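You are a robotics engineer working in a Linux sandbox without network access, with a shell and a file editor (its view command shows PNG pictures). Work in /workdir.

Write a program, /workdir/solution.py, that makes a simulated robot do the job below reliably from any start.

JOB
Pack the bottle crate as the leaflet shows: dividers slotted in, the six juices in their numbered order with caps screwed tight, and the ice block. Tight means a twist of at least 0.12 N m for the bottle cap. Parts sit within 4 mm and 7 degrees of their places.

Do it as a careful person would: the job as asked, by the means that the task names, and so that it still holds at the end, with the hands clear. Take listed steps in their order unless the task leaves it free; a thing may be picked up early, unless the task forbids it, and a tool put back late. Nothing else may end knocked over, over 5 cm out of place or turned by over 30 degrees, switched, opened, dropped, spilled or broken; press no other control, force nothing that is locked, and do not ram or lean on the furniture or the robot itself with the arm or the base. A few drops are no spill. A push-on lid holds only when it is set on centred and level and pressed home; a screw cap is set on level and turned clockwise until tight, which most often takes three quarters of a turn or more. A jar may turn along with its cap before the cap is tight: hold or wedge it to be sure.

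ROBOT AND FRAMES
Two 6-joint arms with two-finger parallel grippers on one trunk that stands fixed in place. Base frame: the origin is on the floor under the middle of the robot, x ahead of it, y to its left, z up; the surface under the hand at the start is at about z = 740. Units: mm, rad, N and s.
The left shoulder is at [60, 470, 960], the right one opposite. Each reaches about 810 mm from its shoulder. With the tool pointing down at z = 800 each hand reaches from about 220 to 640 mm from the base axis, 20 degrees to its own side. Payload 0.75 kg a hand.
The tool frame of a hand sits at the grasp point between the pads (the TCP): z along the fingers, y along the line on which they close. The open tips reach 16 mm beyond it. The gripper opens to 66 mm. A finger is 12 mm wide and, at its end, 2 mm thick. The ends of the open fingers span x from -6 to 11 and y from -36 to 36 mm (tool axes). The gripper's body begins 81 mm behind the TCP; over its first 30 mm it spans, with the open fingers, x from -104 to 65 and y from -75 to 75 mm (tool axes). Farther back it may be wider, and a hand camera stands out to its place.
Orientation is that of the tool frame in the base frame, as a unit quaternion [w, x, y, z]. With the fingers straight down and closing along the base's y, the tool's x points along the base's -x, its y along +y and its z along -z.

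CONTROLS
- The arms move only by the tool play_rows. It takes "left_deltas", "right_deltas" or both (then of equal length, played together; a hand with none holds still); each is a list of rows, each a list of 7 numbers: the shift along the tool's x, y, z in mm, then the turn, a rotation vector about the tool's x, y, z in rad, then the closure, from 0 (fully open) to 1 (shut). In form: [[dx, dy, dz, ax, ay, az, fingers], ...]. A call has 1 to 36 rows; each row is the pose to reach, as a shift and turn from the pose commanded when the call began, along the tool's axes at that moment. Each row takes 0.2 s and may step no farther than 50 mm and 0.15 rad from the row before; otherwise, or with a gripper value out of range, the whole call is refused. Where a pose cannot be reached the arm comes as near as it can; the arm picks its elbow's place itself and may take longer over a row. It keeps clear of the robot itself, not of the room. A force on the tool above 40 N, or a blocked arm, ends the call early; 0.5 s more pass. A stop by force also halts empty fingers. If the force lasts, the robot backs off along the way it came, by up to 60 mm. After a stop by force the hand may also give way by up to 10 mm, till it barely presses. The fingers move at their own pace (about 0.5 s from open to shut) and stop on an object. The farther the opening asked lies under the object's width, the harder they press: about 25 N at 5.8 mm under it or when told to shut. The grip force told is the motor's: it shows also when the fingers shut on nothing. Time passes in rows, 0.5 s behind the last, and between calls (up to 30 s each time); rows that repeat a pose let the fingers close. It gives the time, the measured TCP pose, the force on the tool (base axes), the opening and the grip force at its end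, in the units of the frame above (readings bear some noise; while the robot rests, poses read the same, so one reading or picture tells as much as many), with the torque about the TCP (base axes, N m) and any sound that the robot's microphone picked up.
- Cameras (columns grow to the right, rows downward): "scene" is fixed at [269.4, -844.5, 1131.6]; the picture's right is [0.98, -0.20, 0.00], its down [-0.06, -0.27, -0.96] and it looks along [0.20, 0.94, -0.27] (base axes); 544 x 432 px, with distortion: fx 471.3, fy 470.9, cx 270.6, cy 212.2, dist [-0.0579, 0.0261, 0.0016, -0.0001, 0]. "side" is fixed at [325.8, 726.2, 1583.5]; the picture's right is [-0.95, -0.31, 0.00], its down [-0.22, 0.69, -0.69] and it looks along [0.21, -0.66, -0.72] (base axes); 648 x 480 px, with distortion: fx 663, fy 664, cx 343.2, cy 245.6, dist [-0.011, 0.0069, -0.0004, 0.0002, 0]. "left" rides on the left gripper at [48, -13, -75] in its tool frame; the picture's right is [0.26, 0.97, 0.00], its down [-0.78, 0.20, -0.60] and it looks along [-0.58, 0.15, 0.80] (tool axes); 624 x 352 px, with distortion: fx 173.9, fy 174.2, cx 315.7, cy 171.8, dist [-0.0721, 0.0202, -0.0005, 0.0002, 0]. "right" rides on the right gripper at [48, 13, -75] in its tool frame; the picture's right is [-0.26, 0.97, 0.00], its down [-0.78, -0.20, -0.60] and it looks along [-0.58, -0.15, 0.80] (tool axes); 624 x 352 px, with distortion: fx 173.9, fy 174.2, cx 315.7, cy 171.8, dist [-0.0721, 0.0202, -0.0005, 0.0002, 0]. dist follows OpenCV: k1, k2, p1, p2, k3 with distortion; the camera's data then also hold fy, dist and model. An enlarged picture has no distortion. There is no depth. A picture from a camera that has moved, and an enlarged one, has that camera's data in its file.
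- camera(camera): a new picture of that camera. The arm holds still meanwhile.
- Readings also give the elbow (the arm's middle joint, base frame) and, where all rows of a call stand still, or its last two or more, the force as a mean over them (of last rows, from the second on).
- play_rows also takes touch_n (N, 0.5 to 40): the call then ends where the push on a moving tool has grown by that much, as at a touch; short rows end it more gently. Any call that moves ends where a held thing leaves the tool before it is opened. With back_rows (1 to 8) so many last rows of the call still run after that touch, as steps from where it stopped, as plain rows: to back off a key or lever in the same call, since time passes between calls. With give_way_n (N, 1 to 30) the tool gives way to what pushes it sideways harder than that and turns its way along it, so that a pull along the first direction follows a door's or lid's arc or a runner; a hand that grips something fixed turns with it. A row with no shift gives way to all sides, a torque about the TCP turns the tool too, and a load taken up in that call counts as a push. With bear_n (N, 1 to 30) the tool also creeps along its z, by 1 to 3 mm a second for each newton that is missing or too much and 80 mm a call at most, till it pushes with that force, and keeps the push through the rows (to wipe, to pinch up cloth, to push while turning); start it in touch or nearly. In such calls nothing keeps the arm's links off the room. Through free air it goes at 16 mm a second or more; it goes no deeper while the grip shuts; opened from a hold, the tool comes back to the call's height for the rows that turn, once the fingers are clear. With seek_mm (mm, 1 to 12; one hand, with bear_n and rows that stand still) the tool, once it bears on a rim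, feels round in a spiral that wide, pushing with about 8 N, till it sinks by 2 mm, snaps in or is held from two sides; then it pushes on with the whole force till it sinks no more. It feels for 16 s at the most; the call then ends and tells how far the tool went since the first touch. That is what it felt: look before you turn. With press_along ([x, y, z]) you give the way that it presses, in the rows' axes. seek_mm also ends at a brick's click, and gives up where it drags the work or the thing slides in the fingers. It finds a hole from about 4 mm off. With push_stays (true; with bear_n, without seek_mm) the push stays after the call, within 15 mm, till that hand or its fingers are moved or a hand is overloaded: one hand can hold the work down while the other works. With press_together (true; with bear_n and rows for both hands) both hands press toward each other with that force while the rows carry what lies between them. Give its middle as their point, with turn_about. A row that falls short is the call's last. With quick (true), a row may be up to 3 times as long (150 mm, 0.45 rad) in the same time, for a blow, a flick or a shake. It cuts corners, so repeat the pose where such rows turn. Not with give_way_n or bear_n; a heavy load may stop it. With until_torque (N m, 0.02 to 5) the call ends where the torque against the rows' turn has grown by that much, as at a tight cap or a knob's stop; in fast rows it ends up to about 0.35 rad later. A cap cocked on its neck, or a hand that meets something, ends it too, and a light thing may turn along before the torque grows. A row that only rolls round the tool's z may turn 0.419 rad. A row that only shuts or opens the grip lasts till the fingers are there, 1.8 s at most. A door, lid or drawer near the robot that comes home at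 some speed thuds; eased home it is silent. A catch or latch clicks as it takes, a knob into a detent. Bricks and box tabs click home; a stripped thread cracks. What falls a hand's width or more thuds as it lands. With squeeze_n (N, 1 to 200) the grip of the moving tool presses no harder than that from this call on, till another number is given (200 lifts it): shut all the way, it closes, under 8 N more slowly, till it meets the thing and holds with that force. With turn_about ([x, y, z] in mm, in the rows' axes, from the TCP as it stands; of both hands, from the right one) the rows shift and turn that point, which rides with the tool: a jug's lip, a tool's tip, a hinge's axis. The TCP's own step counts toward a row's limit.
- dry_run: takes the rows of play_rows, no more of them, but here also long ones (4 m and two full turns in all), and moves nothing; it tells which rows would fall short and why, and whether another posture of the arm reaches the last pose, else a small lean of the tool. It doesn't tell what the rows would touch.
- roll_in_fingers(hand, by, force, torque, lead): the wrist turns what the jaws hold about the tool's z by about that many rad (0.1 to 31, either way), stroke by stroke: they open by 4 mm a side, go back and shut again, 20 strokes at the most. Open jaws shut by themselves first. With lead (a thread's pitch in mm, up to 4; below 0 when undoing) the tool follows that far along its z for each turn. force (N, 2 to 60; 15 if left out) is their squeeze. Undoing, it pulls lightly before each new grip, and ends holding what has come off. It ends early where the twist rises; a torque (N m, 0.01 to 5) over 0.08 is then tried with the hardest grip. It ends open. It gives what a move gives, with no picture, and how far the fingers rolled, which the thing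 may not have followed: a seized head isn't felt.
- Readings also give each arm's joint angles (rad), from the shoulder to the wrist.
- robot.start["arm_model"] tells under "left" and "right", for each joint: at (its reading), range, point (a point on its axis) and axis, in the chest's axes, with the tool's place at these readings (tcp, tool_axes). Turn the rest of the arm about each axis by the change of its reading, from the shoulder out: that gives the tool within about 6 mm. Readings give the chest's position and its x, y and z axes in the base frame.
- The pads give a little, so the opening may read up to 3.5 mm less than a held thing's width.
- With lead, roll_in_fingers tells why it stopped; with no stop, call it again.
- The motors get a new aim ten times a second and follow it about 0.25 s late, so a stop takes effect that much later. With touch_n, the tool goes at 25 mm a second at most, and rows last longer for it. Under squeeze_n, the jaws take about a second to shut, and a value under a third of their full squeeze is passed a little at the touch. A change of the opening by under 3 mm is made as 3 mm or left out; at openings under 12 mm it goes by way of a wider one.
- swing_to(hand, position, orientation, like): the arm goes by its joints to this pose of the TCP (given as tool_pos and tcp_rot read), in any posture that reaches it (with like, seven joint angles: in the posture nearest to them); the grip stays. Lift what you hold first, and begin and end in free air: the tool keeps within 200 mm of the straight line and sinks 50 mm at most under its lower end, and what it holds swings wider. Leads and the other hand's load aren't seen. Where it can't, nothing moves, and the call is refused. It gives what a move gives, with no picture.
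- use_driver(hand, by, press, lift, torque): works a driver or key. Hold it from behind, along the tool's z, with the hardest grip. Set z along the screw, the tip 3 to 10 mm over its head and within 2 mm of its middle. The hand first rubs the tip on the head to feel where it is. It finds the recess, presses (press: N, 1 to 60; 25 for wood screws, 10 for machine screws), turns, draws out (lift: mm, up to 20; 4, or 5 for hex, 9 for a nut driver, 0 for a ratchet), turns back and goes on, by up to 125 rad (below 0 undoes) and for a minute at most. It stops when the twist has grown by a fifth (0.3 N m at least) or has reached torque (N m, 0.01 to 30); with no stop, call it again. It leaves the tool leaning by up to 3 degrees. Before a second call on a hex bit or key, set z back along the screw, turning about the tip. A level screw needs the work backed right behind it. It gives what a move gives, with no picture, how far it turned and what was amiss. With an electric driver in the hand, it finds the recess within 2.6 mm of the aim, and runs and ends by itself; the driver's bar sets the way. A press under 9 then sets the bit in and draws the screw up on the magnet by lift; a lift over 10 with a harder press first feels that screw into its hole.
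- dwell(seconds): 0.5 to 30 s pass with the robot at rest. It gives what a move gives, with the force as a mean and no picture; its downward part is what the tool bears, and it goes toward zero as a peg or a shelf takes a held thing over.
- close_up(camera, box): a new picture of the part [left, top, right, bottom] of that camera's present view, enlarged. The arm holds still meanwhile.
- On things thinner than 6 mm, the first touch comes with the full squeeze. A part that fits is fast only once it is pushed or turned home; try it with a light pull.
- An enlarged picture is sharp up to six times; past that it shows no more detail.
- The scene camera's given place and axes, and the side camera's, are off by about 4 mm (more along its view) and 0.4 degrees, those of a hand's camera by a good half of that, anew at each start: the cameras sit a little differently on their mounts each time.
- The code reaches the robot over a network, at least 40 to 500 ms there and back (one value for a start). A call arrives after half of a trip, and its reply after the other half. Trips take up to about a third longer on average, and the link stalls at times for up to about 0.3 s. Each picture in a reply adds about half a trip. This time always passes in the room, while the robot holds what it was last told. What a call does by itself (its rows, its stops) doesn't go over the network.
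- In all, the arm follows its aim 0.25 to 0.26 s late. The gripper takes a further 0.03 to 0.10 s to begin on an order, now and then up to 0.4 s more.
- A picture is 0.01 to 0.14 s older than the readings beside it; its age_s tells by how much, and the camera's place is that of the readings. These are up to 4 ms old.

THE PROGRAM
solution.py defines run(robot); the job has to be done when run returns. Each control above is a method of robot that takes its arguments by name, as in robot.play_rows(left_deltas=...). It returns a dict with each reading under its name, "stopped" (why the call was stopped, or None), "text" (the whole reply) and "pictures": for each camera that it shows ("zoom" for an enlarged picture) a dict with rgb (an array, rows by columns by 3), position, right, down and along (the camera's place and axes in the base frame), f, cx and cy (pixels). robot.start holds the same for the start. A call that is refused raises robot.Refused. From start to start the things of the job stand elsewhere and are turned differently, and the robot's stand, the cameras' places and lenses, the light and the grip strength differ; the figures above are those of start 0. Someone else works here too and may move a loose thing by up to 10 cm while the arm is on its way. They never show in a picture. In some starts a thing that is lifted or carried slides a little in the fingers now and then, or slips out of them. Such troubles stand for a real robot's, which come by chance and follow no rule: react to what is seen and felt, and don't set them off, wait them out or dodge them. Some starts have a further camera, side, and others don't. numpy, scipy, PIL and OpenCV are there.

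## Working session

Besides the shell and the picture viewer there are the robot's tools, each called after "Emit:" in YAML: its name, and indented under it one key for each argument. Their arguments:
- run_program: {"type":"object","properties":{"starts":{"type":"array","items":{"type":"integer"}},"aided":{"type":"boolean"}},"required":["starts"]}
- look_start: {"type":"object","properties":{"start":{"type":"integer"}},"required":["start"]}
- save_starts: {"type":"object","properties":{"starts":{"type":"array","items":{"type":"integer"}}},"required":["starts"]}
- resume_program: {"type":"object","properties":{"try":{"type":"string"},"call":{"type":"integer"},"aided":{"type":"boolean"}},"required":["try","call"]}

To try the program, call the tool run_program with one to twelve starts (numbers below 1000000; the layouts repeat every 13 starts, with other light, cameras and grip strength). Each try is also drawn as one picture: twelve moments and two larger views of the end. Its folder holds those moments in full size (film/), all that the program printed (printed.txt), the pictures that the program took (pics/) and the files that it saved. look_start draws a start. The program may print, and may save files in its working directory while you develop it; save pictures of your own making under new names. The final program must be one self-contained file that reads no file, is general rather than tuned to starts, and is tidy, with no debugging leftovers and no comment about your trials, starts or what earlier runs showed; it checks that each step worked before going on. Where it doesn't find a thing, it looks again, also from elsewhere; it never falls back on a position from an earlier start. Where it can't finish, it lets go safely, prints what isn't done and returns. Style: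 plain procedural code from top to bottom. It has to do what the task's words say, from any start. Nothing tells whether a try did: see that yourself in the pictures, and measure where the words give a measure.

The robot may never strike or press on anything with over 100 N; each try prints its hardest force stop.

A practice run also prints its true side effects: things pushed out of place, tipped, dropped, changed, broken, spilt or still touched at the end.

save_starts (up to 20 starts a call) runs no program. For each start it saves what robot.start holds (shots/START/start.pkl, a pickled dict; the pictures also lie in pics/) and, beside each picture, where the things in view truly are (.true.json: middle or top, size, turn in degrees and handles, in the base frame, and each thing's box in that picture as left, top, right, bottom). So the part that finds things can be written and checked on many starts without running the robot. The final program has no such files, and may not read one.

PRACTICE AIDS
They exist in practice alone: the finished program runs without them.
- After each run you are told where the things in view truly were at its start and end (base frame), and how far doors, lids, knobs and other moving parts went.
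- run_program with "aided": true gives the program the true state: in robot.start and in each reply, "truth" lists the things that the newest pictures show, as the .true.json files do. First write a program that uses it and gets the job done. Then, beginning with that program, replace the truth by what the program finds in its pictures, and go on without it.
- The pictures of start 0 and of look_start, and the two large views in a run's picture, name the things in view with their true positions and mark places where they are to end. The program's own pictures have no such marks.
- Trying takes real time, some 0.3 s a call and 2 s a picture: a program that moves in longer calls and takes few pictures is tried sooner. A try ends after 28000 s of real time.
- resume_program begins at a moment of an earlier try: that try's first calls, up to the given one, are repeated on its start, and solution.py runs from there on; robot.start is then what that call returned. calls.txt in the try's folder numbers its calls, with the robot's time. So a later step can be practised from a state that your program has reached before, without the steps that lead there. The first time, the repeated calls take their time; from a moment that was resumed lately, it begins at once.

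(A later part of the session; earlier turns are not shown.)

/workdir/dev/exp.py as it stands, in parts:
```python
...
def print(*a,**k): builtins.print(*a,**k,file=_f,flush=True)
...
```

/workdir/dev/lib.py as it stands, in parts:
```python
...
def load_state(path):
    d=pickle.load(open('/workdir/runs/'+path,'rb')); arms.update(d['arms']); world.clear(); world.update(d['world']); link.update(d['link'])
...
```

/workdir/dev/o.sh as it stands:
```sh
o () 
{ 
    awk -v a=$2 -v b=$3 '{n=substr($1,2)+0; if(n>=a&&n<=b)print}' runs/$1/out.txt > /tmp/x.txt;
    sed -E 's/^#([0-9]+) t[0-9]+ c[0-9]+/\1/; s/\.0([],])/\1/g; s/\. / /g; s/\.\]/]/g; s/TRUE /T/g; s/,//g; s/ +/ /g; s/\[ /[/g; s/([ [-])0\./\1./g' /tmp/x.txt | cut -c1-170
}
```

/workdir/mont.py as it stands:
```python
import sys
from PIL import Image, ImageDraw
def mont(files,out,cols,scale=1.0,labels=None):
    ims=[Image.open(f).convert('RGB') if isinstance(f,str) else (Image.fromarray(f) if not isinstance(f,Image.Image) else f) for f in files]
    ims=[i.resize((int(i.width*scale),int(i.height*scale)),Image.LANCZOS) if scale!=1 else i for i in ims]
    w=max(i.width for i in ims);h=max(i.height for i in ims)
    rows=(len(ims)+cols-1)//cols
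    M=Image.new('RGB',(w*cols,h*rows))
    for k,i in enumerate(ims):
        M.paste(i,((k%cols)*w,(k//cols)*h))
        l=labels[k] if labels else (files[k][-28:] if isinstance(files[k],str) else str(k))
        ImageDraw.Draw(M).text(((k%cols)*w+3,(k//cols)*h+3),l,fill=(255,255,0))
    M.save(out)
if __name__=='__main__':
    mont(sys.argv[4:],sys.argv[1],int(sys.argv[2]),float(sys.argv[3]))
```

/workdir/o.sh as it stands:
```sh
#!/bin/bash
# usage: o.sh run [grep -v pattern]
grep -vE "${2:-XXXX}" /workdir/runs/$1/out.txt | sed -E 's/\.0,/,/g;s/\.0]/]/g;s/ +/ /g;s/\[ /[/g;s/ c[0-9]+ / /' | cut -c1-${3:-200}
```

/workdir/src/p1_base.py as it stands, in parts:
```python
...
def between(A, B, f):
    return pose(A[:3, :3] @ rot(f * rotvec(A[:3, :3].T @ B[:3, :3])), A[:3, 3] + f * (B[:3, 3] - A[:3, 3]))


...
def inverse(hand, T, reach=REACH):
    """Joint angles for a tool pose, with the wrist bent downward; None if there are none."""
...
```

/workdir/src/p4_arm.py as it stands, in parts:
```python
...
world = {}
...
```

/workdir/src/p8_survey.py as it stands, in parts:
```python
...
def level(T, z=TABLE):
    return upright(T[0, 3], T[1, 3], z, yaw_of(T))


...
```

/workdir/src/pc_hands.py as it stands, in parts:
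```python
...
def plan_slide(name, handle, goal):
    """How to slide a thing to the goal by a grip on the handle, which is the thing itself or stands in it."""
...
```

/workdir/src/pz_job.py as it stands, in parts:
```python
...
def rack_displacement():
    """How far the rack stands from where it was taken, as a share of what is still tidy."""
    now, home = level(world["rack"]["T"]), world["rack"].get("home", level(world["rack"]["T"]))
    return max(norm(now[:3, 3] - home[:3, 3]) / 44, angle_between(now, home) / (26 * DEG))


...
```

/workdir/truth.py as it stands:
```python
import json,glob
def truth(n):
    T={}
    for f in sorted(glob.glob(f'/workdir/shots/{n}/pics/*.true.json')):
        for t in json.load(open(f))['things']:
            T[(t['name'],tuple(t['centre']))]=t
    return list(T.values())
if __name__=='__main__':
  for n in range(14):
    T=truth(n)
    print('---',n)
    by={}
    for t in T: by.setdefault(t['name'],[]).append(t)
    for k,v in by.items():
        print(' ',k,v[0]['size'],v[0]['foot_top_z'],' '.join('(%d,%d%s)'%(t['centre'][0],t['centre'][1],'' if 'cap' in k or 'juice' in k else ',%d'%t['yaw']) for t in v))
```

```bash
cd /workdir; sed -n 60,165p src/p5_plan.py; cat dev/lib.py; sed -n 95,162p src/p1_base.py
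```

```text
    return far


def gap_to_room(balls):
    """The least distance to the robot's platform and, for all but the fingers, to the table and the leaflet."""
    x, _, z, r = balls.T
    platform = np.hypot(np.maximum(x - PLATFORM[0], 0), np.maximum(z - PLATFORM[1], 0))
    leaflet = (LEAFLET_FOOT + LEAFLET_SLOPE * (z - TABLE) - x) / math.hypot(1, LEAFLET_SLOPE)
    return float((np.where(r > 0, np.minimum(platform, np.minimum(z - TABLE, leaflet)), platform) - r).min())


def gap_to_clutter(balls):
    """The least level distance between low balls and what stands on the table without being part of the job."""
    low = balls[balls[:, 2] - balls[:, 3] < TABLE + 75]
    if not len(low) or not link["clutter"]:
        return 120.0
    return min(120.0, float((link["clutter"].query(low[:, :2], distance_upper_bound=160)[0] - low[:, 3]).min()))


def gap_between_arms(balls, other_balls):
    return float((cdist(balls[:, :3], other_balls[:, :3]) - balls[:, 3:] - other_balls[:, 3]).min())


def coarse_arm(hand, q):
    fingers = np.array([(FINGER_X, y, z, r) for z, r in ((0, 18), (-28, 24), (-55, 30)) for y in (-36, 0, 36)], float)
    return arm_balls(hand, q, fingers)


def others_than(*names):
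    return [thing for name, thing in world.items() if name not in names and all(arm["held"] != name for arm in arms.values())]


def clearance(hand, q, fingers, things):
    balls = arm_balls(hand, q, fingers)
    return min(gap_to_things(balls, things), gap_to_room(balls))


# ---------------------------------------------------------------- finding a way

def wrist_of(T):
    return T[:3, 3] - WRIST * T[:3, 2]


def swung(A, B, f, turn):
    """A pose between A and B: the wrist goes straight while the tool turns by so much about the vertical."""
    R = rot_z(f * turn) @ A[:3, :3] @ rot(f * rotvec(A[:3, :3].T @ rot_z(-turn) @ B[:3, :3]))
    return pose(R, (1 - f) * wrist_of(A) + f * wrist_of(B) + WRIST * R[:, 2])


def within_reach(hand, T):
    """T drawn level toward the shoulder as far as the arm needs."""
    d = wrist_of(T) - SHOULDER[hand]
    out = math.sqrt(max((REACH - 3) ** 2 - d[2] ** 2, 0))
    return shift(*d[:2] * min(0.0, out / math.hypot(d[0], d[1]) - 1), 0) @ T


def joint_path(hand, q, legs, step=30.0):
    """Joint angles along legs (from, to, turn), close enough for rows; None if the arm can't follow them."""
    path = []
    for A, B, turn in legs:
        size = max(norm(B[:3, 3] - A[:3, 3]) / step, (abs(turn) + angle_between(pose(rot_z(turn)) @ A, B)) / 0.1)
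        n = int(size + 0.95)
        for i in range(n):
            q, last = inverse(hand, within_reach(hand, swung(A, B, (i + 1) / n, turn))), q
            if q is None or np.abs(q - last).max() > 0.5:
                return None
            path.append(q)
    return path


def ways(hand, start, goal, lowest):
    """Ways from start to goal that cross the table at this height or above, the short and low ones first."""
    turn = yaw_of(goal @ inv(start))
    inward = np.array([300.0, 230.0 * SIDE[hand], 0])
    for detour in (None, 0.5, 1.0):
        for level in [lowest] + [z for z in (870, 910, 950, 990, 1030, 1080) if z > lowest + 10]:
            A, B = (shift(0, 0, max(level - T[2, 3], 0)) @ T for T in (start, goal))
            for way_round in (turn, turn - math.copysign(2 * PI, turn)):
                middle = [(A, B, way_round)]
                if detour:
                    M = swung(A, B, 0.5, way_round)
                    M = shift(*detour * (inward - M[:3, 3] * (1, 1, 0))) @ M
                    middle = [(A, M, way_round / 2), (M, B, way_round / 2)]
                yield [(start, A, 0.0)] + middle + [(B, goal, 0.0)]


def find_way(hand, q, goal, fingers, things):
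    """Joint angles of a way on which the hand keeps its distance from the things, or None."""
    q_goal = inverse(hand, goal)
    if q_goal is None:
        return None
    ends = [(forward(hand, end)[:3, 3], min(0.6 * clearance(hand, end, fingers, things), 12.0)) for end in (q, q_goal)]
    start = forward(hand, q)
    hanging = max(-(fingers[:, :3] @ T[2, :3]).min() for T in (start, goal))
    for legs in ways(hand, start, goal, TABLE + CARRY + hanging if norm(goal[:3, 3] - start[:3, 3]) > 50 else 0.0):
        path = joint_path(hand, q, legs)
        if path is None:
            continue
        for step in [f * a + (1 - f) * b for a, b in zip([q] + path, path) for f in (0.5, 0)]:
            balls, place = arm_balls(hand, step, fingers), forward(hand, step)[:3, 3]
            needed = min(20.0, *(gap + 0.1 * max(norm(place - end) - 80, 0) for end, gap in ends))
            if min(gap_to_things(balls, things), gap_to_room(balls), gap_to_clutter(balls) + 60 * (needed < 20)) < needed:
                break
        else:
            return path
    return None
import glob,pickle,sys,json,time
sys.path.append('/workdir')
from mont import mont
for f in sorted(glob.glob('/workdir/src/p*.py')): exec(compile(open(f).read(),f,'exec'))
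record=truth_error=trace=show=keep=checkpoint=lambda *a:None
np.set_printoptions(precision=2,suppress=True,linewidth=170)
def oldview(l):
    p=l['pic'];U,_,V=np.linalg.svd(np.array([p['right'],p['down'],p['along']],float).T);T=pose(U@V,p['position'])
    v=dict(rgb=p['rgb'],f=p['f'],c=np.array([p['cx'],p['cy']]),T=T,told=T,hand=l['cam'],hands=[],slack=FIXED)
    if l['cam'] in SIDE:
        h=l['cam'];M=MOUNT0[h];v['q']=inverse(h,T@inv(M),700);v['width']=l['r'][h+'_width'];v['hands']=[(inv(M),finger_blocks(v['width']))]
    return v
MOUNT0={'left':pose(rot([-0.5436,-0.4197,1.2653]),[47.46,-12.39,-74.52]),'right':pose(rot([-0.4477,-0.5841,1.7595]),[47.29,12.31,-75.47])}
def draw(view,things,others=(),s=1,gamma=1):
    img=view['rgb'] if gamma==1 else (255*(view['rgb']/255.)**gamma).astype(np.uint8)
    img=cv2.resize(img,None,fx=s,fy=s,interpolation=cv2.INTER_CUBIC) if s!=1 else img.copy()
    oo=[t for t in things if t['kind'] in SOLIDS]+[o for o in others if all(o.get('name')!=t.get('name') for t in things)]
    for t in things:
        e=seen_edges(view,t,oo)
        if len(e):
            u=project_edges(view,t['T'],e)[2]
            for x,y in ((u+.5)*s-.5).round().astype(int): img[y,x]=(0,255,0) if t['kind']!='bottle' else (0,255,255)
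    return img
from truth import truth
KIND={'bottle crate':'crate','long divider':'long','short divider':'short','ice block':'ice','juice bottle':'bottle','bottle cap':'cap'}
def true_things(n):
    return [dict(name='t%d'%i,kind=KIND[t['name']],T=upright(t['centre'][0],t['centre'][1],t['foot_top_z'][0],t['yaw']*DEG),slack=STANDING) for i,t in enumerate(truth(n%13))]

def load_survey(n):
    L=pickle.load(open(f'/workdir/runs/008_start{n}/log.pkl','rb'))
    for h in SIDE: arms[h]=dict(offset=np.zeros(6),mount=MOUNT[h],held=None)
    V=[]
    for l in L:
        if l['cam'] in SIDE:
            v=oldview(l);v['read']=inverse(v['hand'],v['T']@inv(MOUNT[v['hand']]),np.inf);v['slack']=CALIBRATED
            if l['tag']=='survey': V.append(v)
            elif v['width']>60:
                globals()['zoom']=lambda h,b:v
                assert measure_mount(v['hand'])
    for v in V: refresh(v);v['hands']=[(inv(arms[v['hand']]['mount']),finger_blocks(66))]
    return V
STARTS=(7,8,9,10,11,12,14,15,16,17,18,19)

def load_state(path):
    d=pickle.load(open('/workdir/runs/'+path,'rb')); arms.update(d['arms']); world.clear(); world.update(d['world']); link.update(d['link'])
def trace(*a): print(*[('<%.0f %.0f %.0f y%.0f>'%(*x[:3,3],yaw_of(x)/DEG) if isinstance(x,np.ndarray) and x.shape==(4,4) else '%.2f'%x if isinstance(x,float) else x) for x in a])


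def wrap(a, period=2 * PI):
    return (a + period / 2) % period - period / 2


def yaw_of(T):
    return math.atan2(T[1, 0] - T[0, 1], T[0, 0] + T[1, 1])


def tilt_of(T):
    return math.acos(max(-1.0, min(1.0, T[2, 2])))


def angle_between(A, B):
    return norm(rotvec(A[:3, :3].T @ B[:3, :3]))


def tool_at(p, heading=0.0, lean=0.0):
    """A tool that points down and leans its fingers toward the heading, its camera behind them."""
    return pose(rot_z(heading) @ rot_y(PI - lean), p)


# ---------------------------------------------------------------- the arms' kinematics

SIDE = {"left": 1.0, "right": -1.0}
OTHER = {"left": "right", "right": "left"}
SHOULDER = {hand: np.array([60.0, 470.0 * s, 960.0]) for hand, s in SIDE.items()}
UPPER, BEND, FORE, WRIST = 305.85, 0.19595, 300.0, 199.7
Q_LOW = np.array([-2.9, -1.7, 0.1, -2.6, 0.25, -2.9])
Q_HIGH = np.array([2.9, 1.19, 3.0, 2.6, 2.12, 2.9])
REACH = 599.0
OPENING = 66.0
TIP, PAD = 16.0, 10.0


def chain(hand, q):
    """Tool pose, elbow and wrist at the six joint angles."""
    s = -SIDE[hand]
    waist = rot_z(s * q[0])
    elbow = SHOULDER[hand] + waist @ rot_y(q[1] + BEND)[:, 2] * UPPER
    fore = waist @ rot_y(q[1] + q[2])
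    wrist = elbow + fore[:, 2] * FORE
    R = fore @ rot_z(s * q[3]) @ rot_y(q[4]) @ rot_z(s * q[5])
    return pose(R, wrist + R[:, 2] * WRIST), elbow, wrist


def forward(hand, q):
    return chain(hand, q)[0]


def inverse(hand, T, reach=REACH):
    """Joint angles for a tool pose, with the wrist bent downward; None if there are none."""
    s = -SIDE[hand]
    d = T[:3, 3] - T[:3, 2] * WRIST - SHOULDER[hand]
    out = math.hypot(d[0], d[1])
    span = math.hypot(out, d[2])
    if span > reach or (out < 140 and reach <= REACH):
        return None
    heading = math.atan2(d[1], d[0])
    bend = math.acos(min(1.0, (span ** 2 - UPPER ** 2 - FORE ** 2) / (2 * UPPER * FORE)))
    upper = math.atan2(out, d[2]) - math.atan2(FORE * math.sin(bend), UPPER + FORE * math.cos(bend))
    M = (rot_z(heading) @ rot_y(upper + bend)).T @ T[:3, :3]
    q = np.array([s * heading, upper - BEND, bend + BEND, s * math.atan2(M[1, 2], M[0, 2]),
                  math.acos(max(-1.0, min(1.0, M[2, 2]))), s * math.atan2(M[2, 1], -M[2, 0])])
    return q if reach > REACH or ((q > Q_LOW).all() and (q < Q_HIGH).all()) else None
```

```bash
cd /workdir; cat > dev/x1.py <<'E'
exec(open('dev/lib.py').read())
load_state('046_start59/state_989.pkl')
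rack=world['rack']; away=rack_displacement()
plan=plan_slide("rack","rack",between(rack["home"],level(rack["T"]),0.2/away))
for T in plan['poses']: print(T[:3,3],inverse(plan['hand'],T))
E
python3 dev/x1.py
```

```text
[439.29 -40.51 766.  ] [ 0.85  1.04  0.86  0.    1.25 -0.76]
[455.32 -46.71 766.  ] [ 0.83  1.05  0.83 -0.02  1.24 -0.83]
[471.44 -52.94 765.99] [ 0.8   1.06  0.81 -0.03  1.23 -0.9 ]
[487.66 -59.19 765.97] [ 0.78  1.08  0.78 -0.05  1.22 -0.96]
[503.98 -65.46 765.95] [ 0.76  1.09  0.75 -0.06  1.21 -1.04]
[520.39 -71.73 765.91] [ 0.73  1.11  0.72 -0.06  1.19 -1.11]
[536.9  -78.01 765.88] [ 0.71  1.13  0.68 -0.06  1.18 -1.18]
[553.52 -84.29 765.83] [ 0.68  1.15  0.63 -0.06  1.18 -1.26]
[570.23 -90.57 765.78] [ 0.65  1.19  0.57 -0.05  1.18 -1.34]
```

```bash
cd /workdir; . dev/o.sh; o 046_start55 415 530 | grep -v " own " | head -70
```

```text
418 refind crate left <364.2 -41.4 739.6 y-74.2 t0.1> .86 38 moved [.8 .1 -.4] T[371 -43 773] y-75.0 t0 err [-6.8 1.6 -.4] .8
419 held bottle 6 [.61] 2 in hand [-2.9 .4 1.4] [-.1 2.7 -.5] T[407 -71 873] y16.0 t4 err [-6.5 2.3 2.8] .6
419 line up [-.7 6.9 -3.3] [3.6 .4 .7]
423 refind crate left <363.5 -41.1 739.7 y-73.7 t0.1> .94 33 moved [-.1 -.5 -.3] T[371 -43 773] y-75.0 t0 err [-7.5 1.9 -.3] 1.3
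424 held bottle 6 [.61] 2 in hand [-3.8 -.2 -1 ] [.5 1.5 .7] T[409 -73 876] y15.0 t0 err [-6.7 1.4 5.3] .2
424 line up [1.3 1.1 2.9] [1.8 .2 -1.1]
428 refind crate left <364.1 -41.1 739.9 y-74.4 t0.0> .91 34 moved [1.3 -.6 -.1] T[371 -43 773] y-75.0 t0 err [-6.9 1.9 -.1] .6
429 held bottle 6 [.55] 2 in hand [-.8 .3 .9] [-.2 .7 -.9] T[406 -73 874] y16.0 t2 err [-5.9 1.8 5.2] 1.1
429 line up [-1.7 1.6 .8] [.8 .2 1.4]
433 lowered 53.00 [-.3 1.4 -3.7] [.1 -.7 -.1]
434 refind crate left <364.0 -40.8 740.3 y-74.8 t0.1> .81 36 moved [.2 -.2 .3] T[371 -43 773] y-75.0 t0 err [-6.9 2.2 .3] .2
435 held bottle 6 [.6] 2 in hand [-1.1 .6 1.4] [.5 2.9 -.5] T[408 -71 848] y15.0 t2 err [-7.4 3 4 ] .6
435 entered -2.81 [.3 6.8 -4.3] [-23 6.7 -4.1] [23.6 7 -4.4]
436 lowered 40.75 [-.4 2.3 -1.7] [5.8 -7.3 -4.4]
437 lowered 28.50 [.4 2.4 -3.6] [.3 .1 .6]
438 lowered 16.25 [-.2 2.1 -3.5] [-.7 .7 -.5]
439 lowered 4.00 [.9 -.8 7.5] [-1.7 1.5 7.4]
439 CAUGHT .00
441 refind crate left <363.4 -41.7 739.4 y-73.4 t0.1> .94 31 moved [-.2 -.8 -.6] T[371 -43 773] y-75.0 t0 err [-7.6 1.3 -.6] 1.6
442 held bottle 6 [.61] 2 in hand [5 -.8 -.4] [.1 -1.6 1.4] T[407 -73 878] y14.0 t3 err [-6.4 2.3 1.8] -.4
442 line up [1.1 -1.3 1.5] [-2.2 -1 -3.1]
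446 refind crate left <363.4 -41.4 739.4 y-73.1 t0.1> .90 32 moved [.6 -.2 -.6] T[371 -43 773] y-75.0 t0 err [-7.6 1.5 -.6] 1.9
447 held bottle 6 [.64] 2 in hand [-0 -.2 .7] [.6 2.1 .4] T[406 -73 872] y17.0 t0 err [-7.5 3.8 1.5] -1.1
447 line up [-2.4 6.6 -3.2] [2.4 .1 -1 ]
451 refind crate left <363.2 -41.2 739.4 y-74.0 t0.1> 1.00 27 moved [-.3 .6 -.6] T[371 -43 773] y-75.0 t0 err [-7.8 1.8 -.6] 1.0
452 held bottle 6 [.63] 2 in hand [3.3 0 -2.7] [-1.3 -5.3 -1.1] T[410 -78 875] y18.0 t2 err [-7.3 3 1.8] .6
452 line up [1.4 -9.3 -.1] [-5 -.2 1.6]
456 refind crate left <363.7 -41.4 739.7 y-74.0 t0.1> .84 32 moved [1.4 -.3 -.3] T[371 -43 773] y-75.0 t0 err [-7.3 1.6 -.3] 1.0
457 held bottle 6 [.6] 2 in hand [-1.2 -.4 -2.5] [.1 .6 .4] T[407 -73 874] y16.0 t3 err [-7.4 2.8 5.1] .6
457 line up [-.8 3.4 1.2] [.9 -.3 .4]
461 lowered 53.00 [2.1 -3.2 12.1] [2.5 -3.2 9.6]
461 CAUGHT .00
463 refind crate left <359.8 -42.6 739.9 y-74.4 t0.0> .84 32 moved [-3.9 -1.3 -.1] T[371 -43 773] y-75.0 t0 err [-11.2 .4 -.1] .6
464 held bottle 6 [.51] 2 in hand [-1 -0 1.9] [.5 6.2 .4] T[410 -74 879] y15.0 t7 err [-6.4 2.5 3.5] -.2
464 line up [8.9 4.9 3.2] [4.7 -.7 -.9]
467 refind crate left <355.7 -42.8 740.2 y-73.0 t0.1> .60 27 moved [-2.5 -.6 .2] T[371 -43 773] y-75.0 t0 err [-15.3 .2 .2] 2.0
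468 held bottle 6 [.53] 2 in hand [-1.2 -.3 3.7] [.5 3.2 1 ] T[403 -76 875] y16.0 t2 err [-7.4 3.2 1.7] -1.4
468 line up [-1.2 4.9 -.5] [3 -.3 -1.1]
472 refind crate left <360.6 -42.0 739.8 y-74.5 t0.0> .74 27 moved [.4 .6 -.2] T[371 -43 773] y-75.0 t0 err [-10.4 .9 -.2] .5
473 held bottle 6 [.47] 2 in hand [.2 .6 -.8] [-.4 -.8 -1.1] T[406 -76 874] y17.0 t1 err [-7.3 2.9 1.9] -.6
473 line up [1.1 -1.1 -1.9] [-.3 .2 .7]
477 refind crate left <361.0 -40.8 740.1 y-71.7 t0.0> .71 26 moved [1.1 .7 .1] T[371 -43 773] y-75.0 t0 err [-10 2.2 .1] 3.3
478 held bottle 6 [.47] 2 in hand [1.8 -1.1 -5.5] [-2.2 -6 .3] T[404 -76 879] y16.0 t0 err [-5.7 2.1 5.4] .7
478 line up [2.2 -6.8 6.6] [-6.1 -1.9 .9]
482 lowered 53.00 [1.9 -2.5 13.1] [2.3 -3.6 9.5]
482 CAUGHT .00
484 refind crate left <362.6 -40.2 740.7 y-73.1 t0.1> .57 33 moved [1.9 2.3 .7] T[371 -43 773] y-75.0 t0 err [-8.5 2.8 .7] 1.9
485 held bottle 6 [.48] 2 in hand [0 .3 .5] [-1.8 4.5 -2.4] T[405 -75 878] y15.0 t9 err [-5.7 2.3 3.9] 3.3
485 line up [2.8 2.1 3.5] [3.2 -.6 2.7]
489 refind crate left <358.2 -42.6 740.1 y-74.3 t0.0> .57 23 moved [-1.5 -.5 .1] T[371 -43 773] y-75.0 t0 err [-12.8 .4 .1] .7
490 held bottle 6 [.51] 2 in hand [-1.7 .3 6.1] [3.8 6.1 2 ] T[402 -72 871] y12.0 t6 err [-7.1 4 1.7] -.7
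490 line up [-.5 10.7 -4.4] [6.3 .6 -4.1]
494 refind crate left <359.8 -42.1 739.9 y-74.5 t0.0> .71 21 moved [-.1 .2 -.1] T[371 -43 773] y-75.0 t0 err [-11.2 .9 -.1] .5
495 held bottle 6 [.58] 2 in hand [-.2 .6 .2] [5 .5 3 ] T[406 -75 877] y16.0 t1 err [-8.2 3.6 2 ] -6.0
495 line up [-.9 .8 1.7] [.4 .6 -5.6]
499 refind crate left <361.0 -41.9 739.7 y-73.9 t0.0> .68 22 moved [0 -0 -.3] T[371 -43 773] y-75.0 t0 err [-10 1.1 -.3] 1.1
500 held bottle 6 [.41] 2 in hand [1.9 -.7 -4.7] [-4.8 -5.2 -2.6] T[406 -76 878] y22.0 t1 err [-7.1 3.2 4.4] -.9
500 line up [2.9 -6.4 5.5] [-5.3 -1.4 5.5]
504 lowered 53.00 [.7 -2.6 12.7] [.7 -1.3 8.5]
504 CAUGHT .00
506 refind crate left <360.5 -42.3 739.8 y-73.6 t0.0> .78 23 moved [-.1 .4 -.2] T[371 -43 773] y-75.0 t0 err [-10.5 .7 -.2] 1.4
507 held bottle 6 [.5] 2 in hand [.1 -1 -1.7] [-4.8 -.4 -1.6] T[406 -75 879] y17.0 t7 err [-4 .8 4.6] 3.4
507 line up [9.2 -2.9 3.6] [-1.2 -3.2 4.6]
509 refind crate left <361.2 -40.4 740.2 y-72.6 t0.0> .57 28 moved [2.6 1.3 .2] T[371 -43 773] y-75.0 t0 err [-9.8 2.7 .2] 2.4
510 held bottle 6 [.5] 2 in hand [1.2 .9 3.8] [4.8 4.6 .9] T[401 -74 874] y12.0 t8 err [-7.1 3.3 1.3] -.5
510 line up [-3.7 10.1 -2 ] [4.8 2.2 -4 ]
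514 refind crate left <359.1 -41.8 739.9 y-73.7 t0.0> .50 19 moved [-.1 .5 -.1] T[371 -43 773] y-75.0 t0 err [-11.9 1.2 -.1] 1.3
515 held bottle 6 [.51] 2 in hand [-2.6 -.2 2.3] [.7 2.7 .8] T[402 -79 877] y16.0 t3 err [-7.2 2.8 2 ] -2.1
515 line up [-2 1.1 1.3] [2.6 -.1 -1.7]
519 refind crate left <359.4 -41.8 739.9 y-72.9 t0.0> .48 21 moved [.1 -.3 -.1] T[371 -43 773] y-75.0 t0 err [-11.6 1.2 -.1] 2.1
```

```bash
cd /workdir; . dev/o.sh; o 046_start56 226 260 | grep -v " own "; o 046_start56 366 400 | grep -v " own "; o 046_start56 860 949 | grep -v " own "
```

```text
226 seated bottle 1 2 [.5 -1 5 ] [-1.4 .1 .6] .63 387 [.1 .1 .3] T[329 55 810] y-23.0 t0 err [-2.7 4.4 5.7] 1.0
226 CHECKPOINT bottle 1
226 plan bottle 2 left lean .00 cost .07 drop .00 <304.9 6.6 746.9 y67.4 t0.3> [] draw [0 0 0]
228 refind bottle 2 left <315.9 341.6 737.7 y65.4 t0.7> .69 226 moved [-.1 -2 -2.3] T[319 339 804] y64.0 t0 err [-2.6 3.1 -2.3] 1.4
230 at grip bottle 2 [.5 -.5 .6] [.2 -.2 -.2]
234 shut bottle 2 28.80 30.80
235 STOPPED play_rows stopped in row 4 (left hand): the held thing left the tool; the commanded pose is now the measured one
235 STOP None
236 SETBACK Trouble('the bottle 2 was held up: stopped in row 4 (left hand): the held thing left the tool; the commanded pose is now the measured one') ['pack2382' 'take_
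236 CHECKPOINT setback
257 find near crate <324.7 -18.8 740.0 y-112.5 t0.1> [(0.96 1289) (0.96 1289) (0.72 1304) (0.97 1289)] T[327 -22 773] y-113.0 t0 err [-2.2 3.2 -0 ] .5
257 find near rack <552.1 -236.2 740.0 y-78.5 t0.0> [(0.78 983) (0.84 1065) (0.83 1046) (0.83 1045)] 
257 found [('crate' [325 -19] 0) ('rack' [552 -236] np.float64(0.7)) ('bottle 2' [315 345] np.float64(0.4)) ('bottle 3' [311 218] np.float64(0.4)) ('bottle 4' [606 330] n
257 CHECKPOINT recovered
257 plan bottle 2 left lean .00 cost .07 drop .00 <305.0 6.7 746.0 y67.5 t0.0> [] draw [0 0 0]
259 refind bottle 2 left <314.8 343.2 737.4 y64.0 t0.7> .70 236 moved [.1 -1.6 -2.6] T[318 340 804] y64.0 t0 err [-2.6 3.6 -2.6] .0
366 refind bottle 5 left <685.9 288.8 737.4 y19.4 t1.4> .76 263 moved [-1.3 .9 -2.6] T[689 284 804] y-158.0 t0 err [-1.6 4.7 -2.7] -2.6
370 at grip bottle 5 [1.5 1.1 -.6] [-.2 .2 .1]
374 shut bottle 5 26.10 32.90
375 STOPPED play_rows stopped in row 5 (left hand): the held thing left the tool; the commanded pose is now the measured one
375 STOP None
376 SETBACK Trouble('the bottle 5 was held up: stopped in row 5 (left hand): the held thing left the tool; the commanded pose is now the measured one') ['pack2382' 'take_
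376 CHECKPOINT setback
397 find near crate <324.6 -19.2 740.0 y-112.5 t0.1> [(0.96 1206) (0.96 1206) (0.95 1179) (0.57 1222)] T[327 -22 773] y-113.0 t0 err [-2.4 2.8 0 ] .5
397 find near rack <552.3 -236.3 740.0 y-78.5 t0.0> [(0.79 986) (0.85 1048) (0.78 986) (0.85 1048)] 
397 found [('crate' [325 -19] 0) ('rack' [552 -236] np.float64(0.7)) ('bottle 5' [675 292] np.float64(0.57)) ('ice' [368 -319] np.float64(0.67)) ('bottle 6' [463 276] np.
397 CHECKPOINT recovered
397 plan bottle 5 left lean 24.00 cost .65 drop .00 <356.6 -15.1 746.0 y-22.5 t0.0> [] draw [0 0 0]
399 refind bottle 5 left <673.0 293.2 737.8 y15.4 t1.2> .73 267 moved [-1.6 1 -2.2] T[676 288 804] y-164.0 t0 err [-1.7 4.9 -2.2] -.6
863 capped bottle 3 2 114.70 .90 .80 T[284 -47 869] y108.0 t0 err [-1.1 3.2 1.7] -38.8 T[284 -47 810] y-24.0 t0 err [-.8 2 2 ] 2.6 T[327 -22 773] y-113.0 t0 err [-1.3 1.9
863 CHECKPOINT cap 1
863 plan ice right lean .00 cost 1.17 drop 30.00 <292.1 -98.2 747.1 y-23.3 t0.0> [] draw [0 0 0]
865 refind ice right <368.6 -318.0 732.6 y58.7 t0.0> 1.00 96 moved [.7 1 -7.4] T[369 -320 784] y58.0 t0 err [-.3 2 -7.4] .7
869 at grip ice [-.6 -1.1 -.6] [.1 0 -0 ]
870 shut ice 21.40 32.80
873 STOPPED play_rows stopped in row 9 (right hand): the held thing left the tool; the commanded pose is now the measured one
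873 STOP None
874 SETBACK Trouble('the right arm was held up on its way: stopped in row 9 (right hand): the held thing left the tool; the commanded pose is now the measured one') ['pac
874 CHECKPOINT setback
893 find near crate <325.3 -19.5 740.0 y-113.2 t0.1> [(0.94 1131) (0.94 1131) (0.89 1113) (0.79 1102)] T[327 -22 773] y-113.0 t0 err [-1.7 2.5 -0 ] -.2
893 find near rack <552.6 -236.2 740.0 y-78.6 t0.0> [(0.77 992) (0.83 1068) (0.83 1068) (0.83 1068)] 
893 found [('crate' [325 -20] 0) ('rack' [553 -236] np.float64(0.7)) ('ice' [405 -196] np.float64(0.75))]
893 CHECKPOINT recovered
893 plan ice right lean .00 cost 1.10 drop 30.00 <291.8 -97.7 746.0 y-23.2 t0.0> [] draw [0 0 0]
895 refind ice right <404.8 -195.6 733.6 y40.8 t0.1> 1.00 96 moved [.1 .3 -6.4] T[406 -198 784] y41.0 t0 err [-1.2 2.4 -6.4] -.2
899 at grip ice [-.5 -.5 -.6] [-0 .3 -0 ]
900 shut ice 21.40 32.70
905 held ice [.88] 2 in hand [-.2 0 -6.1] [-.2 .4 -.1] T[292 -96 944] y-23.0 t1 err [-.2 1.4 -.9] -.2
905 line up [-1.5 1.9 12.6] [.3 .8 0 ]
909 held ice [.82] 2 in hand [-.6 0 -.4] [.1 -0 0 ] T[291 -98 930] y-24.0 t0 err [-.3 1.3 -.7] .7
909 line up [-1.2 .5 -1.5] [-.2 .3 -.4]
910 lowered 74.00 [.8 -2.6 -1 ] [1.3 .1 -.4]
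912 held ice [.91] 2 in hand [1.8 -.2 .5] [-.2 -.8 0 ] T[292 -102 856] y-23.0 t0 err [-.7 2 -.7] .5
912 line up [1.3 -2.3 -2.7] [-.2 -1 .4]
917 held ice [.95] 2 in hand [-0 0 -.1] [.1 .1 -0 ] T[293 -101 858] y-23.0 t1 err [-1.2 2.3 -.8] -.0
917 line up [.9 -2 -.6] [-.4 0 .2]
922 held ice [.88] 2 in hand [-0 0 0] [.1 .2 0 ] T[293 -98 859] y-23.0 t1 err [-1.2 1.4 -.8] -.3
922 line up [-1 .2 .2] [-.1 .4 -.2]
923 lowered 53.00 [.5 -1.6 -2.1] [0 .3 .4]
925 held ice [.93] 2 in hand [-0 -0 .1] [-0 -.1 0 ] T[294 -100 835] y-24.0 t0 err [-1.4 1 -.4] .6
925 entered -2.42 [1.1 -1.7 -2.5] [-47.9 -1.3 -2.5] [50.1 -2.1 -2.5]
926 lowered 46.67 [-.8 -.8 -2 ] [.1 .8 1.3]
927 lowered 40.33 [-.8 -.8 -1.1] [.2 .7 .7]
928 lowered 34.00 [-.9 -1 -1.6] [-.3 1.2 0]
933 seated ice 2 [-2.8 -.2 1.2] [.2 .7 0 ] .94 271 [.5 .1 .8] T[291 -100 790] y-23.0 t0 err [-1.3 2.3 1.5] -.0
933 CHECKPOINT ice
933 slide rack rack right <636.6 -217.2 740.0 y-77.6 t0.0> lean .00 .00
935 refind rack right <557.4 -235.1 739.3 y-78.7 t0.6> .69 349 moved [4.8 1.1 -.7] 
937 at grip rack [-.4 .1 .2] [-.3 -.2 -0 ]
938 shut rack 19.10 33.40
939 slid None [.6 1.9 -.2] 19.10
943 refind rack right <640.4 -216.2 739.5 y-76.7 t0.7> .71 360 moved [3.8 1 -.5] 
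949 END
```

```bash
cd /workdir; python3 mont.py m.png 1 1.0 runs/046_start55/o*_429_fit*.jpg runs/046_start55/o*_452_fit*.jpg runs/046_start55/o*_478_fit*.jpg; grep -E "plan bottle 6" runs/046_start55/out.txt; . dev/o.sh; o 046_start55 519 545 | grep -v " own "
```

```text
#397 t582 c140 plan bottle 6 left lean 35.00 cost 1.35 drop 0.00 <401.5 -73.2 746.0 y14.7 t0.2> [] draw [0. 0. 0.]
519 refind crate left <359.4 -41.8 739.9 y-72.9 t0.0> .48 21 moved [.1 -.3 -.1] T[371 -43 773] y-75.0 t0 err [-11.6 1.2 -.1] 2.1
520 held bottle 6 [.7] 2 in hand [-.1 .3 .3] [2.6 1.1 1 ] T[404 -74 872] y17.0 t1 err [-8.4 3.3 2.3] -4.1
520 line up [-4.2 5.4 -3 ] [1.3 .6 -2.7]
524 lowered 53.00 [-1.1 1.3 -3.9] [.1 .8 -1]
525 refind crate left <362.3 -41.6 740.0 y-76.5 t0.0> .59 22 moved [.1 -.2 -0 ] T[371 -43 773] y-75.0 t0 err [-8.7 1.4 -0 ] -1.5
526 held bottle 6 [.59] 2 in hand [-0 -.2 .1] [-2.9 -.1 -1.5] T[406 -75 850] y20.0 t0 err [-7.1 3.4 2.3] -1.2
526 entered -3.65 [2.7 2.8 -4 ] [-20.6 1.5 -4.1] [25.9 4.1 -3.8]
527 lowered 40.75 [.8 1.1 -1.4] [-4.3 4.2 .5]
528 lowered 28.50 [.6 2.2 -3.4] [.3 1.6 -1.7]
529 lowered 16.25 [.7 2.3 -2.1] [1 -.1 .1]
530 lowered 4.00 [1.3 1.3 3.9] [-.4 2.4 5.2]
534 refind crate left <359.9 -42.3 740.5 y-73.9 t0.1> .46 17 moved [-0 -.2 .5] T[371 -43 773] y-75.0 t0 err [-11.1 .7 .5] 1.1
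535 seated bottle 6 2 [1.1 -4.9 1 ] [-3.4 1 -.7] .49 257 [.4 1.1 .3] T[406 -76 810] y18.0 t0 err [-7.5 2.3 1.6] -3.0
535 CHECKPOINT bottle 6
535 plan cap 5 right lean .00 cost .13 drop .00 <327.0 -34.4 865.0 y15.7 t0.0> [] draw [0 0 0]
535 plan cap 5 right lean .00 cost .13 drop .00 <327.0 -34.4 865.0 y15.7 t0.0> [] draw [0 0 0]
537 refind cap 5 right <270.5 -238.9 739.5 y-2.6 t0.4> .92 106 moved [-.3 .4 -.5] T[277 -240 748] y-180.0 t0 err [-6.6 1.1 -.5] -2.6
540 at grip cap 5 [-.3 -.2 .6] [.1 -.3 -.2]
541 shut cap 5 31.60 32.90
```

View /workdir/m.png

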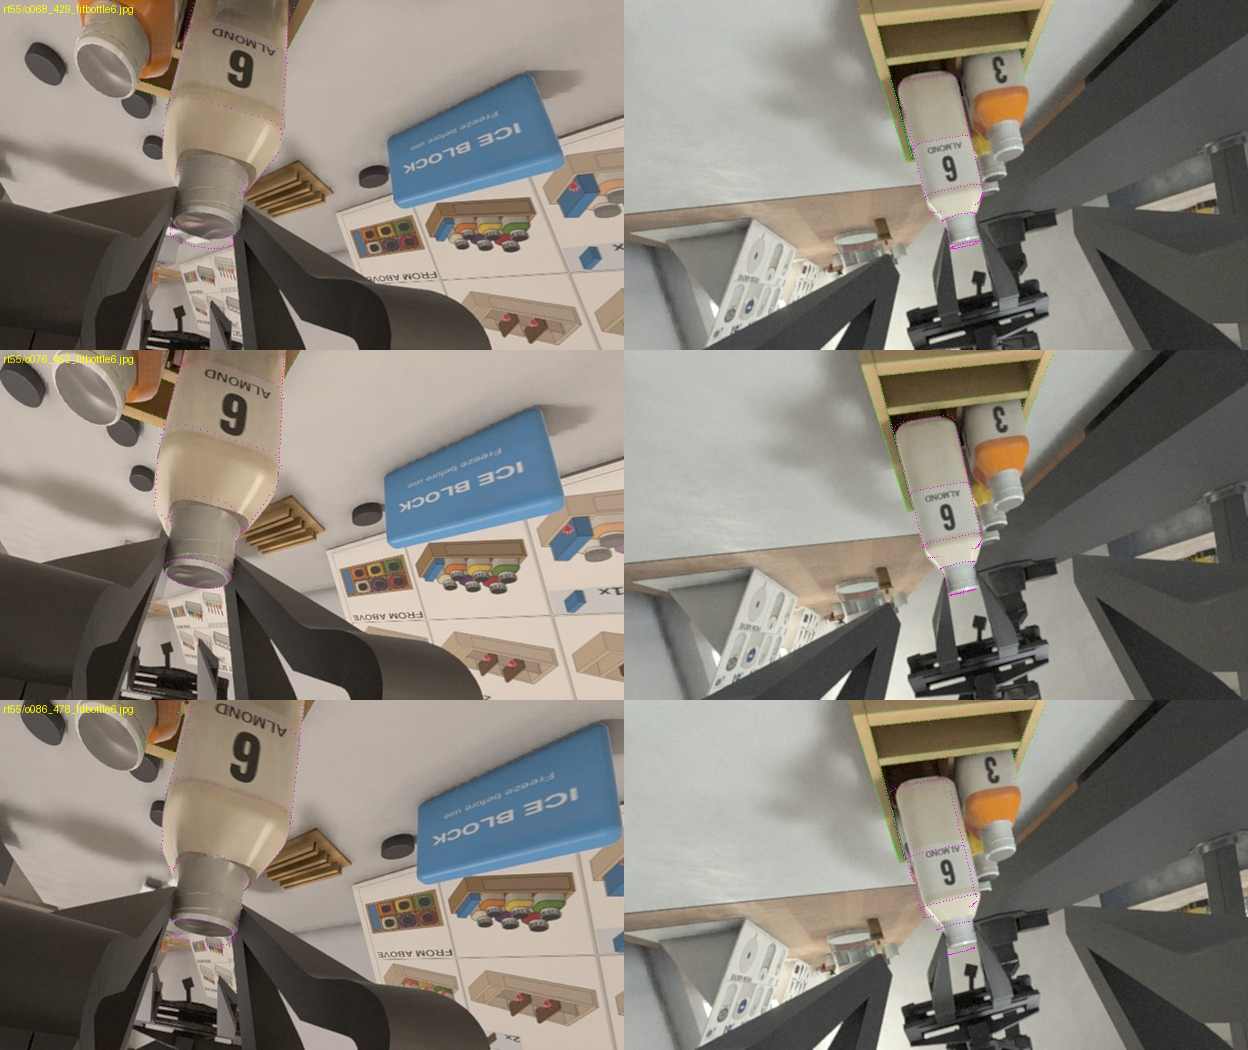

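```bash
cd /workdir; cat > dev/hooks.sh <<'E'
for r in runs/$1_*; do echo == $r; grep -E " stage | hooked | sits |REHOOK" $r/out.txt | python3 -c "
import sys,re,numpy as np
row=[]
for l in sys.stdin:
    v=[np.array(x.split(),float) for x in re.findall(r'\[([-0-9. ]+)\]',l)]
    if ' stage ' in l:
        low=v[1]; side=np.array([-low[1],low[0],0]); row.append('%4.1f/%4.1f/%4.1f'%(v[0]@low,v[0]@side,v[0][2]))
    elif ' sits ' in l:
        print(l.split()[0],'  '.join(row),'sits',v[0],'OK' if v[0][2]<4 else 'MISS'); row=[]
"; done
E
bash dev/hooks.sh 046; grep -n "look_into_crate\|watch(" src/*.py dev/mock.py
```

```text
== runs/046_start51
#507  0.5/-1.2/ 0.8   1.7/ 0.2/ 0.5   1.9/-0.2/ 0.3   1.3/ 0.1/ 1.1  -1.1/ 1.1/ 2.7 sits [ 1.3 -1.3 -0.1] OK
#560  0.1/ 0.1/ 0.0   1.2/ 1.2/ 1.1   2.4/ 0.7/-0.2   2.0/ 0.5/-0.6  -1.6/ 0.3/ 2.7 sits [ 4.5 -4.   0.4] OK
#618  0.3/-0.6/-0.5   1.5/ 2.7/ 1.3   2.2/-0.8/-0.2   1.8/-1.5/-1.3  -2.7/-1.3/ 3.1 sits [ 2.  -0.5 -0.5] OK
#679  0.5/ 0.8/ 0.2   0.3/ 0.5/ 0.4   1.1/ 0.2/ 0.2   1.6/ 0.8/-0.0  -1.9/ 0.4/ 3.4 sits [ 2.   0.1 -0.5] OK
#744  0.2/-0.6/ 0.1   1.6/ 3.3/ 1.1   1.7/-0.8/-0.2   1.9/-2.2/-0.3  -1.3/-2.6/ 2.3 sits [1.7 1.4 0.5] OK
#809  1.1/ 0.8/ 0.1   1.4/ 0.6/ 0.8   1.4/ 1.0/-2.1   0.7/ 0.2/-1.6  -2.7/ 0.2/ 2.6 sits [ 0.9 -1.4 -0.2] OK
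== runs/046_start55
#561  1.7/ 0.5/ 0.2   1.3/ 0.1/ 0.1   2.0/ 1.4/ 0.0   1.5/ 0.6/-0.0  -1.6/ 0.3/ 2.3 sits [ 0.7 -0.3 -0.9] OK
#615  1.6/ 0.7/ 0.3   0.8/ 2.6/ 1.1   1.3/-1.2/-0.6   1.1/-1.8/-0.3  -1.5/-1.5/ 0.3 sits [ 1.6  0.2 -2.3] OK
#664  0.4/-0.2/-0.6   1.4/ 0.2/-0.1   1.9/ 0.4/ 0.0   1.1/ 0.0/-0.2  -2.1/-0.3/ 2.8 sits [ 1.6 -1.4  0. ] OK
#716  0.8/-0.6/-1.5   0.9/-0.7/-0.5   1.7/ 0.7/ 0.5   1.0/ 0.6/ 0.7  -1.5/ 1.2/ 2.8 sits [-0.7 -0.7 -0.6] OK
#770  0.8/ 0.0/ 0.1   2.0/ 1.6/ 0.4   2.1/-0.2/ 0.0   1.4/-0.6/-0.1  -1.6/-0.7/ 2.6 sits [ 0.8 -0.1 -1.3] OK
#852  0.3/ 0.5/ 0.6   1.2/ 1.0/ 0.6   1.3/ 0.3/ 0.4   0.8/-0.1/ 0.7  -1.8/-0.6/ 2.6 sits [-0.1 -2.5 -1.7] OK
== runs/046_start56
#512  0.6/ 0.6/-0.3   0.7/ 1.7/ 1.9   0.8/ 0.8/-1.8   0.0/ 0.0/-0.4  -2.3/-0.6/ 2.8 sits [-1.9  2.2 -0.5] OK
#566 -0.1/-0.9/-0.3   1.7/ 0.2/ 0.9   0.6/-0.1/ 0.7   0.4/ 0.0/ 0.2  -2.1/ 0.9/ 3.1 sits [0.9 1.7 0.4] OK
#622  1.4/-0.7/-2.7   1.2/ 1.3/ 0.8   0.7/-1.0/-0.0   0.5/-0.2/-0.4  -1.1/-0.6/ 2.3 sits [ 0.1 -0.6 -1.1] OK
#675  1.6/-0.3/-1.9   0.5/ 1.4/ 0.5   1.1/-0.2/-0.8   0.9/-0.5/-0.5   0.2/-0.5/-0.2 sits [-0.   0.8 -2. ] OK
#728  1.5/-0.8/-0.7   1.2/ 2.8/ 0.9   1.9/-0.9/ 0.3   1.2/-1.2/-0.2  -3.2/-1.4/ 3.2 sits [ 6.  3. -0.] OK
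#743  0.4/ 0.3/-0.3   0.8/ 1.8/ 0.4   2.1/ 1.1/ 2.2   1.3/ 2.3/ 6.1  -0.4/ 2.4/ 9.1 sits [-1.9 -3.8  8.7] MISS
#766  0.8/ 0.7/-1.8   2.0/ 4.0/ 0.7   1.1/-1.5/ 1.1   0.9/-1.3/ 0.7  -1.3/-1.5/ 3.5 sits [ 1.5 -0.9 -0.1] OK
#835  1.0/-0.2/-0.3   2.2/ 0.4/ 0.2   2.2/ 1.3/ 0.4   1.9/ 0.6/ 0.8  -1.2/-0.7/ 2.6 sits [4.4 1.5 0.2] OK
== runs/046_start59
#533  1.3/ 0.5/-0.6   1.8/ 1.0/ 0.5   2.8/ 0.9/ 2.4   0.8/ 1.4/ 4.4  -0.7/ 1.0/ 3.5 sits [ 1.  -0.9  0.8] OK
#563  0.2/-0.8/-1.1   2.2/ 1.8/ 1.4   2.2/ 2.1/ 3.8   2.7/ 2.6/ 4.2  -1.4/ 4.0/ 9.0 sits [-7.5  1.5  6.5] MISS
#580  1.5/-0.5/-2.7   1.6/ 0.8/-0.2   1.3/ 0.4/-0.8   1.6/ 0.3/-0.5  -2.7/ 1.3/ 2.5 sits [-3.3 -4.4 -0.7] OK
#637  1.3/-0.0/-1.4   0.8/ 0.8/-0.2   1.3/ 0.2/-0.4   1.1/-0.5/-0.3  -3.1/-0.2/ 3.1 sits [ 0.9 -0.8  0.3] OK
#696  0.7/ 0.9/-0.8   1.1/ 1.0/-0.2   1.5/-0.1/ 0.7   0.7/-0.8/-0.1  -1.9/-0.9/ 2.2 sits [ 0.9 -0.6 -1.3] OK
#749 -0.4/-0.3/-1.1   1.4/ 0.7/-1.0   1.3/ 0.6/ 0.2   0.0/ 0.4/-0.1  -2.0/ 0.3/ 3.1 sits [ 1.   0.6 -0.2] OK
#804  0.5/-0.3/-0.3   0.1/ 1.4/-0.5   1.2/ 0.1/-0.1   0.9/-0.1/ 0.4  -3.2/-0.3/ 3.5 sits [-0.2 -0.8  0.1] OK
#877  0.3/-0.1/ 0.2   0.1/ 0.5/ 0.2   1.2/-0.2/-1.1   1.0/-0.2/-0.4  -2.7/-0.4/ 3.2 sits [2.1 2.2 3.4] OK
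src/pa_look.py:105:def watch(hand, points):
src/pa_look.py:134:def look_into_crate(hand, points):
src/pa_look.py:136:    watched = watch(OTHER[hand], points)
src/pa_look.py:200:    views = look_into_crate(hand, points) if over_crate else [fixed_view(hand, points, 10)]
src/pz_job.py:183:    views = look_into_crate(hand, apply(thing["T"], points[points[:, 2] > 50]))
src/pz_job.py:309:    views = look_into_crate(hand, apply(world[bottle]["T"], np.vstack([ring(24, (70, 90)), ring(CAP_RADIUS, (115, 135))])))
src/pz_job.py:405:    look_into_crate(hand, corners(cap))
dev/mock.py:32:def look_into_crate(hand,points):
dev/mock.py:33:    w=watch(OTHER[hand],points); M['watch'].append(int(w))
dev/mock.py:38:    if over_crate: look_into_crate(hand,points)
```

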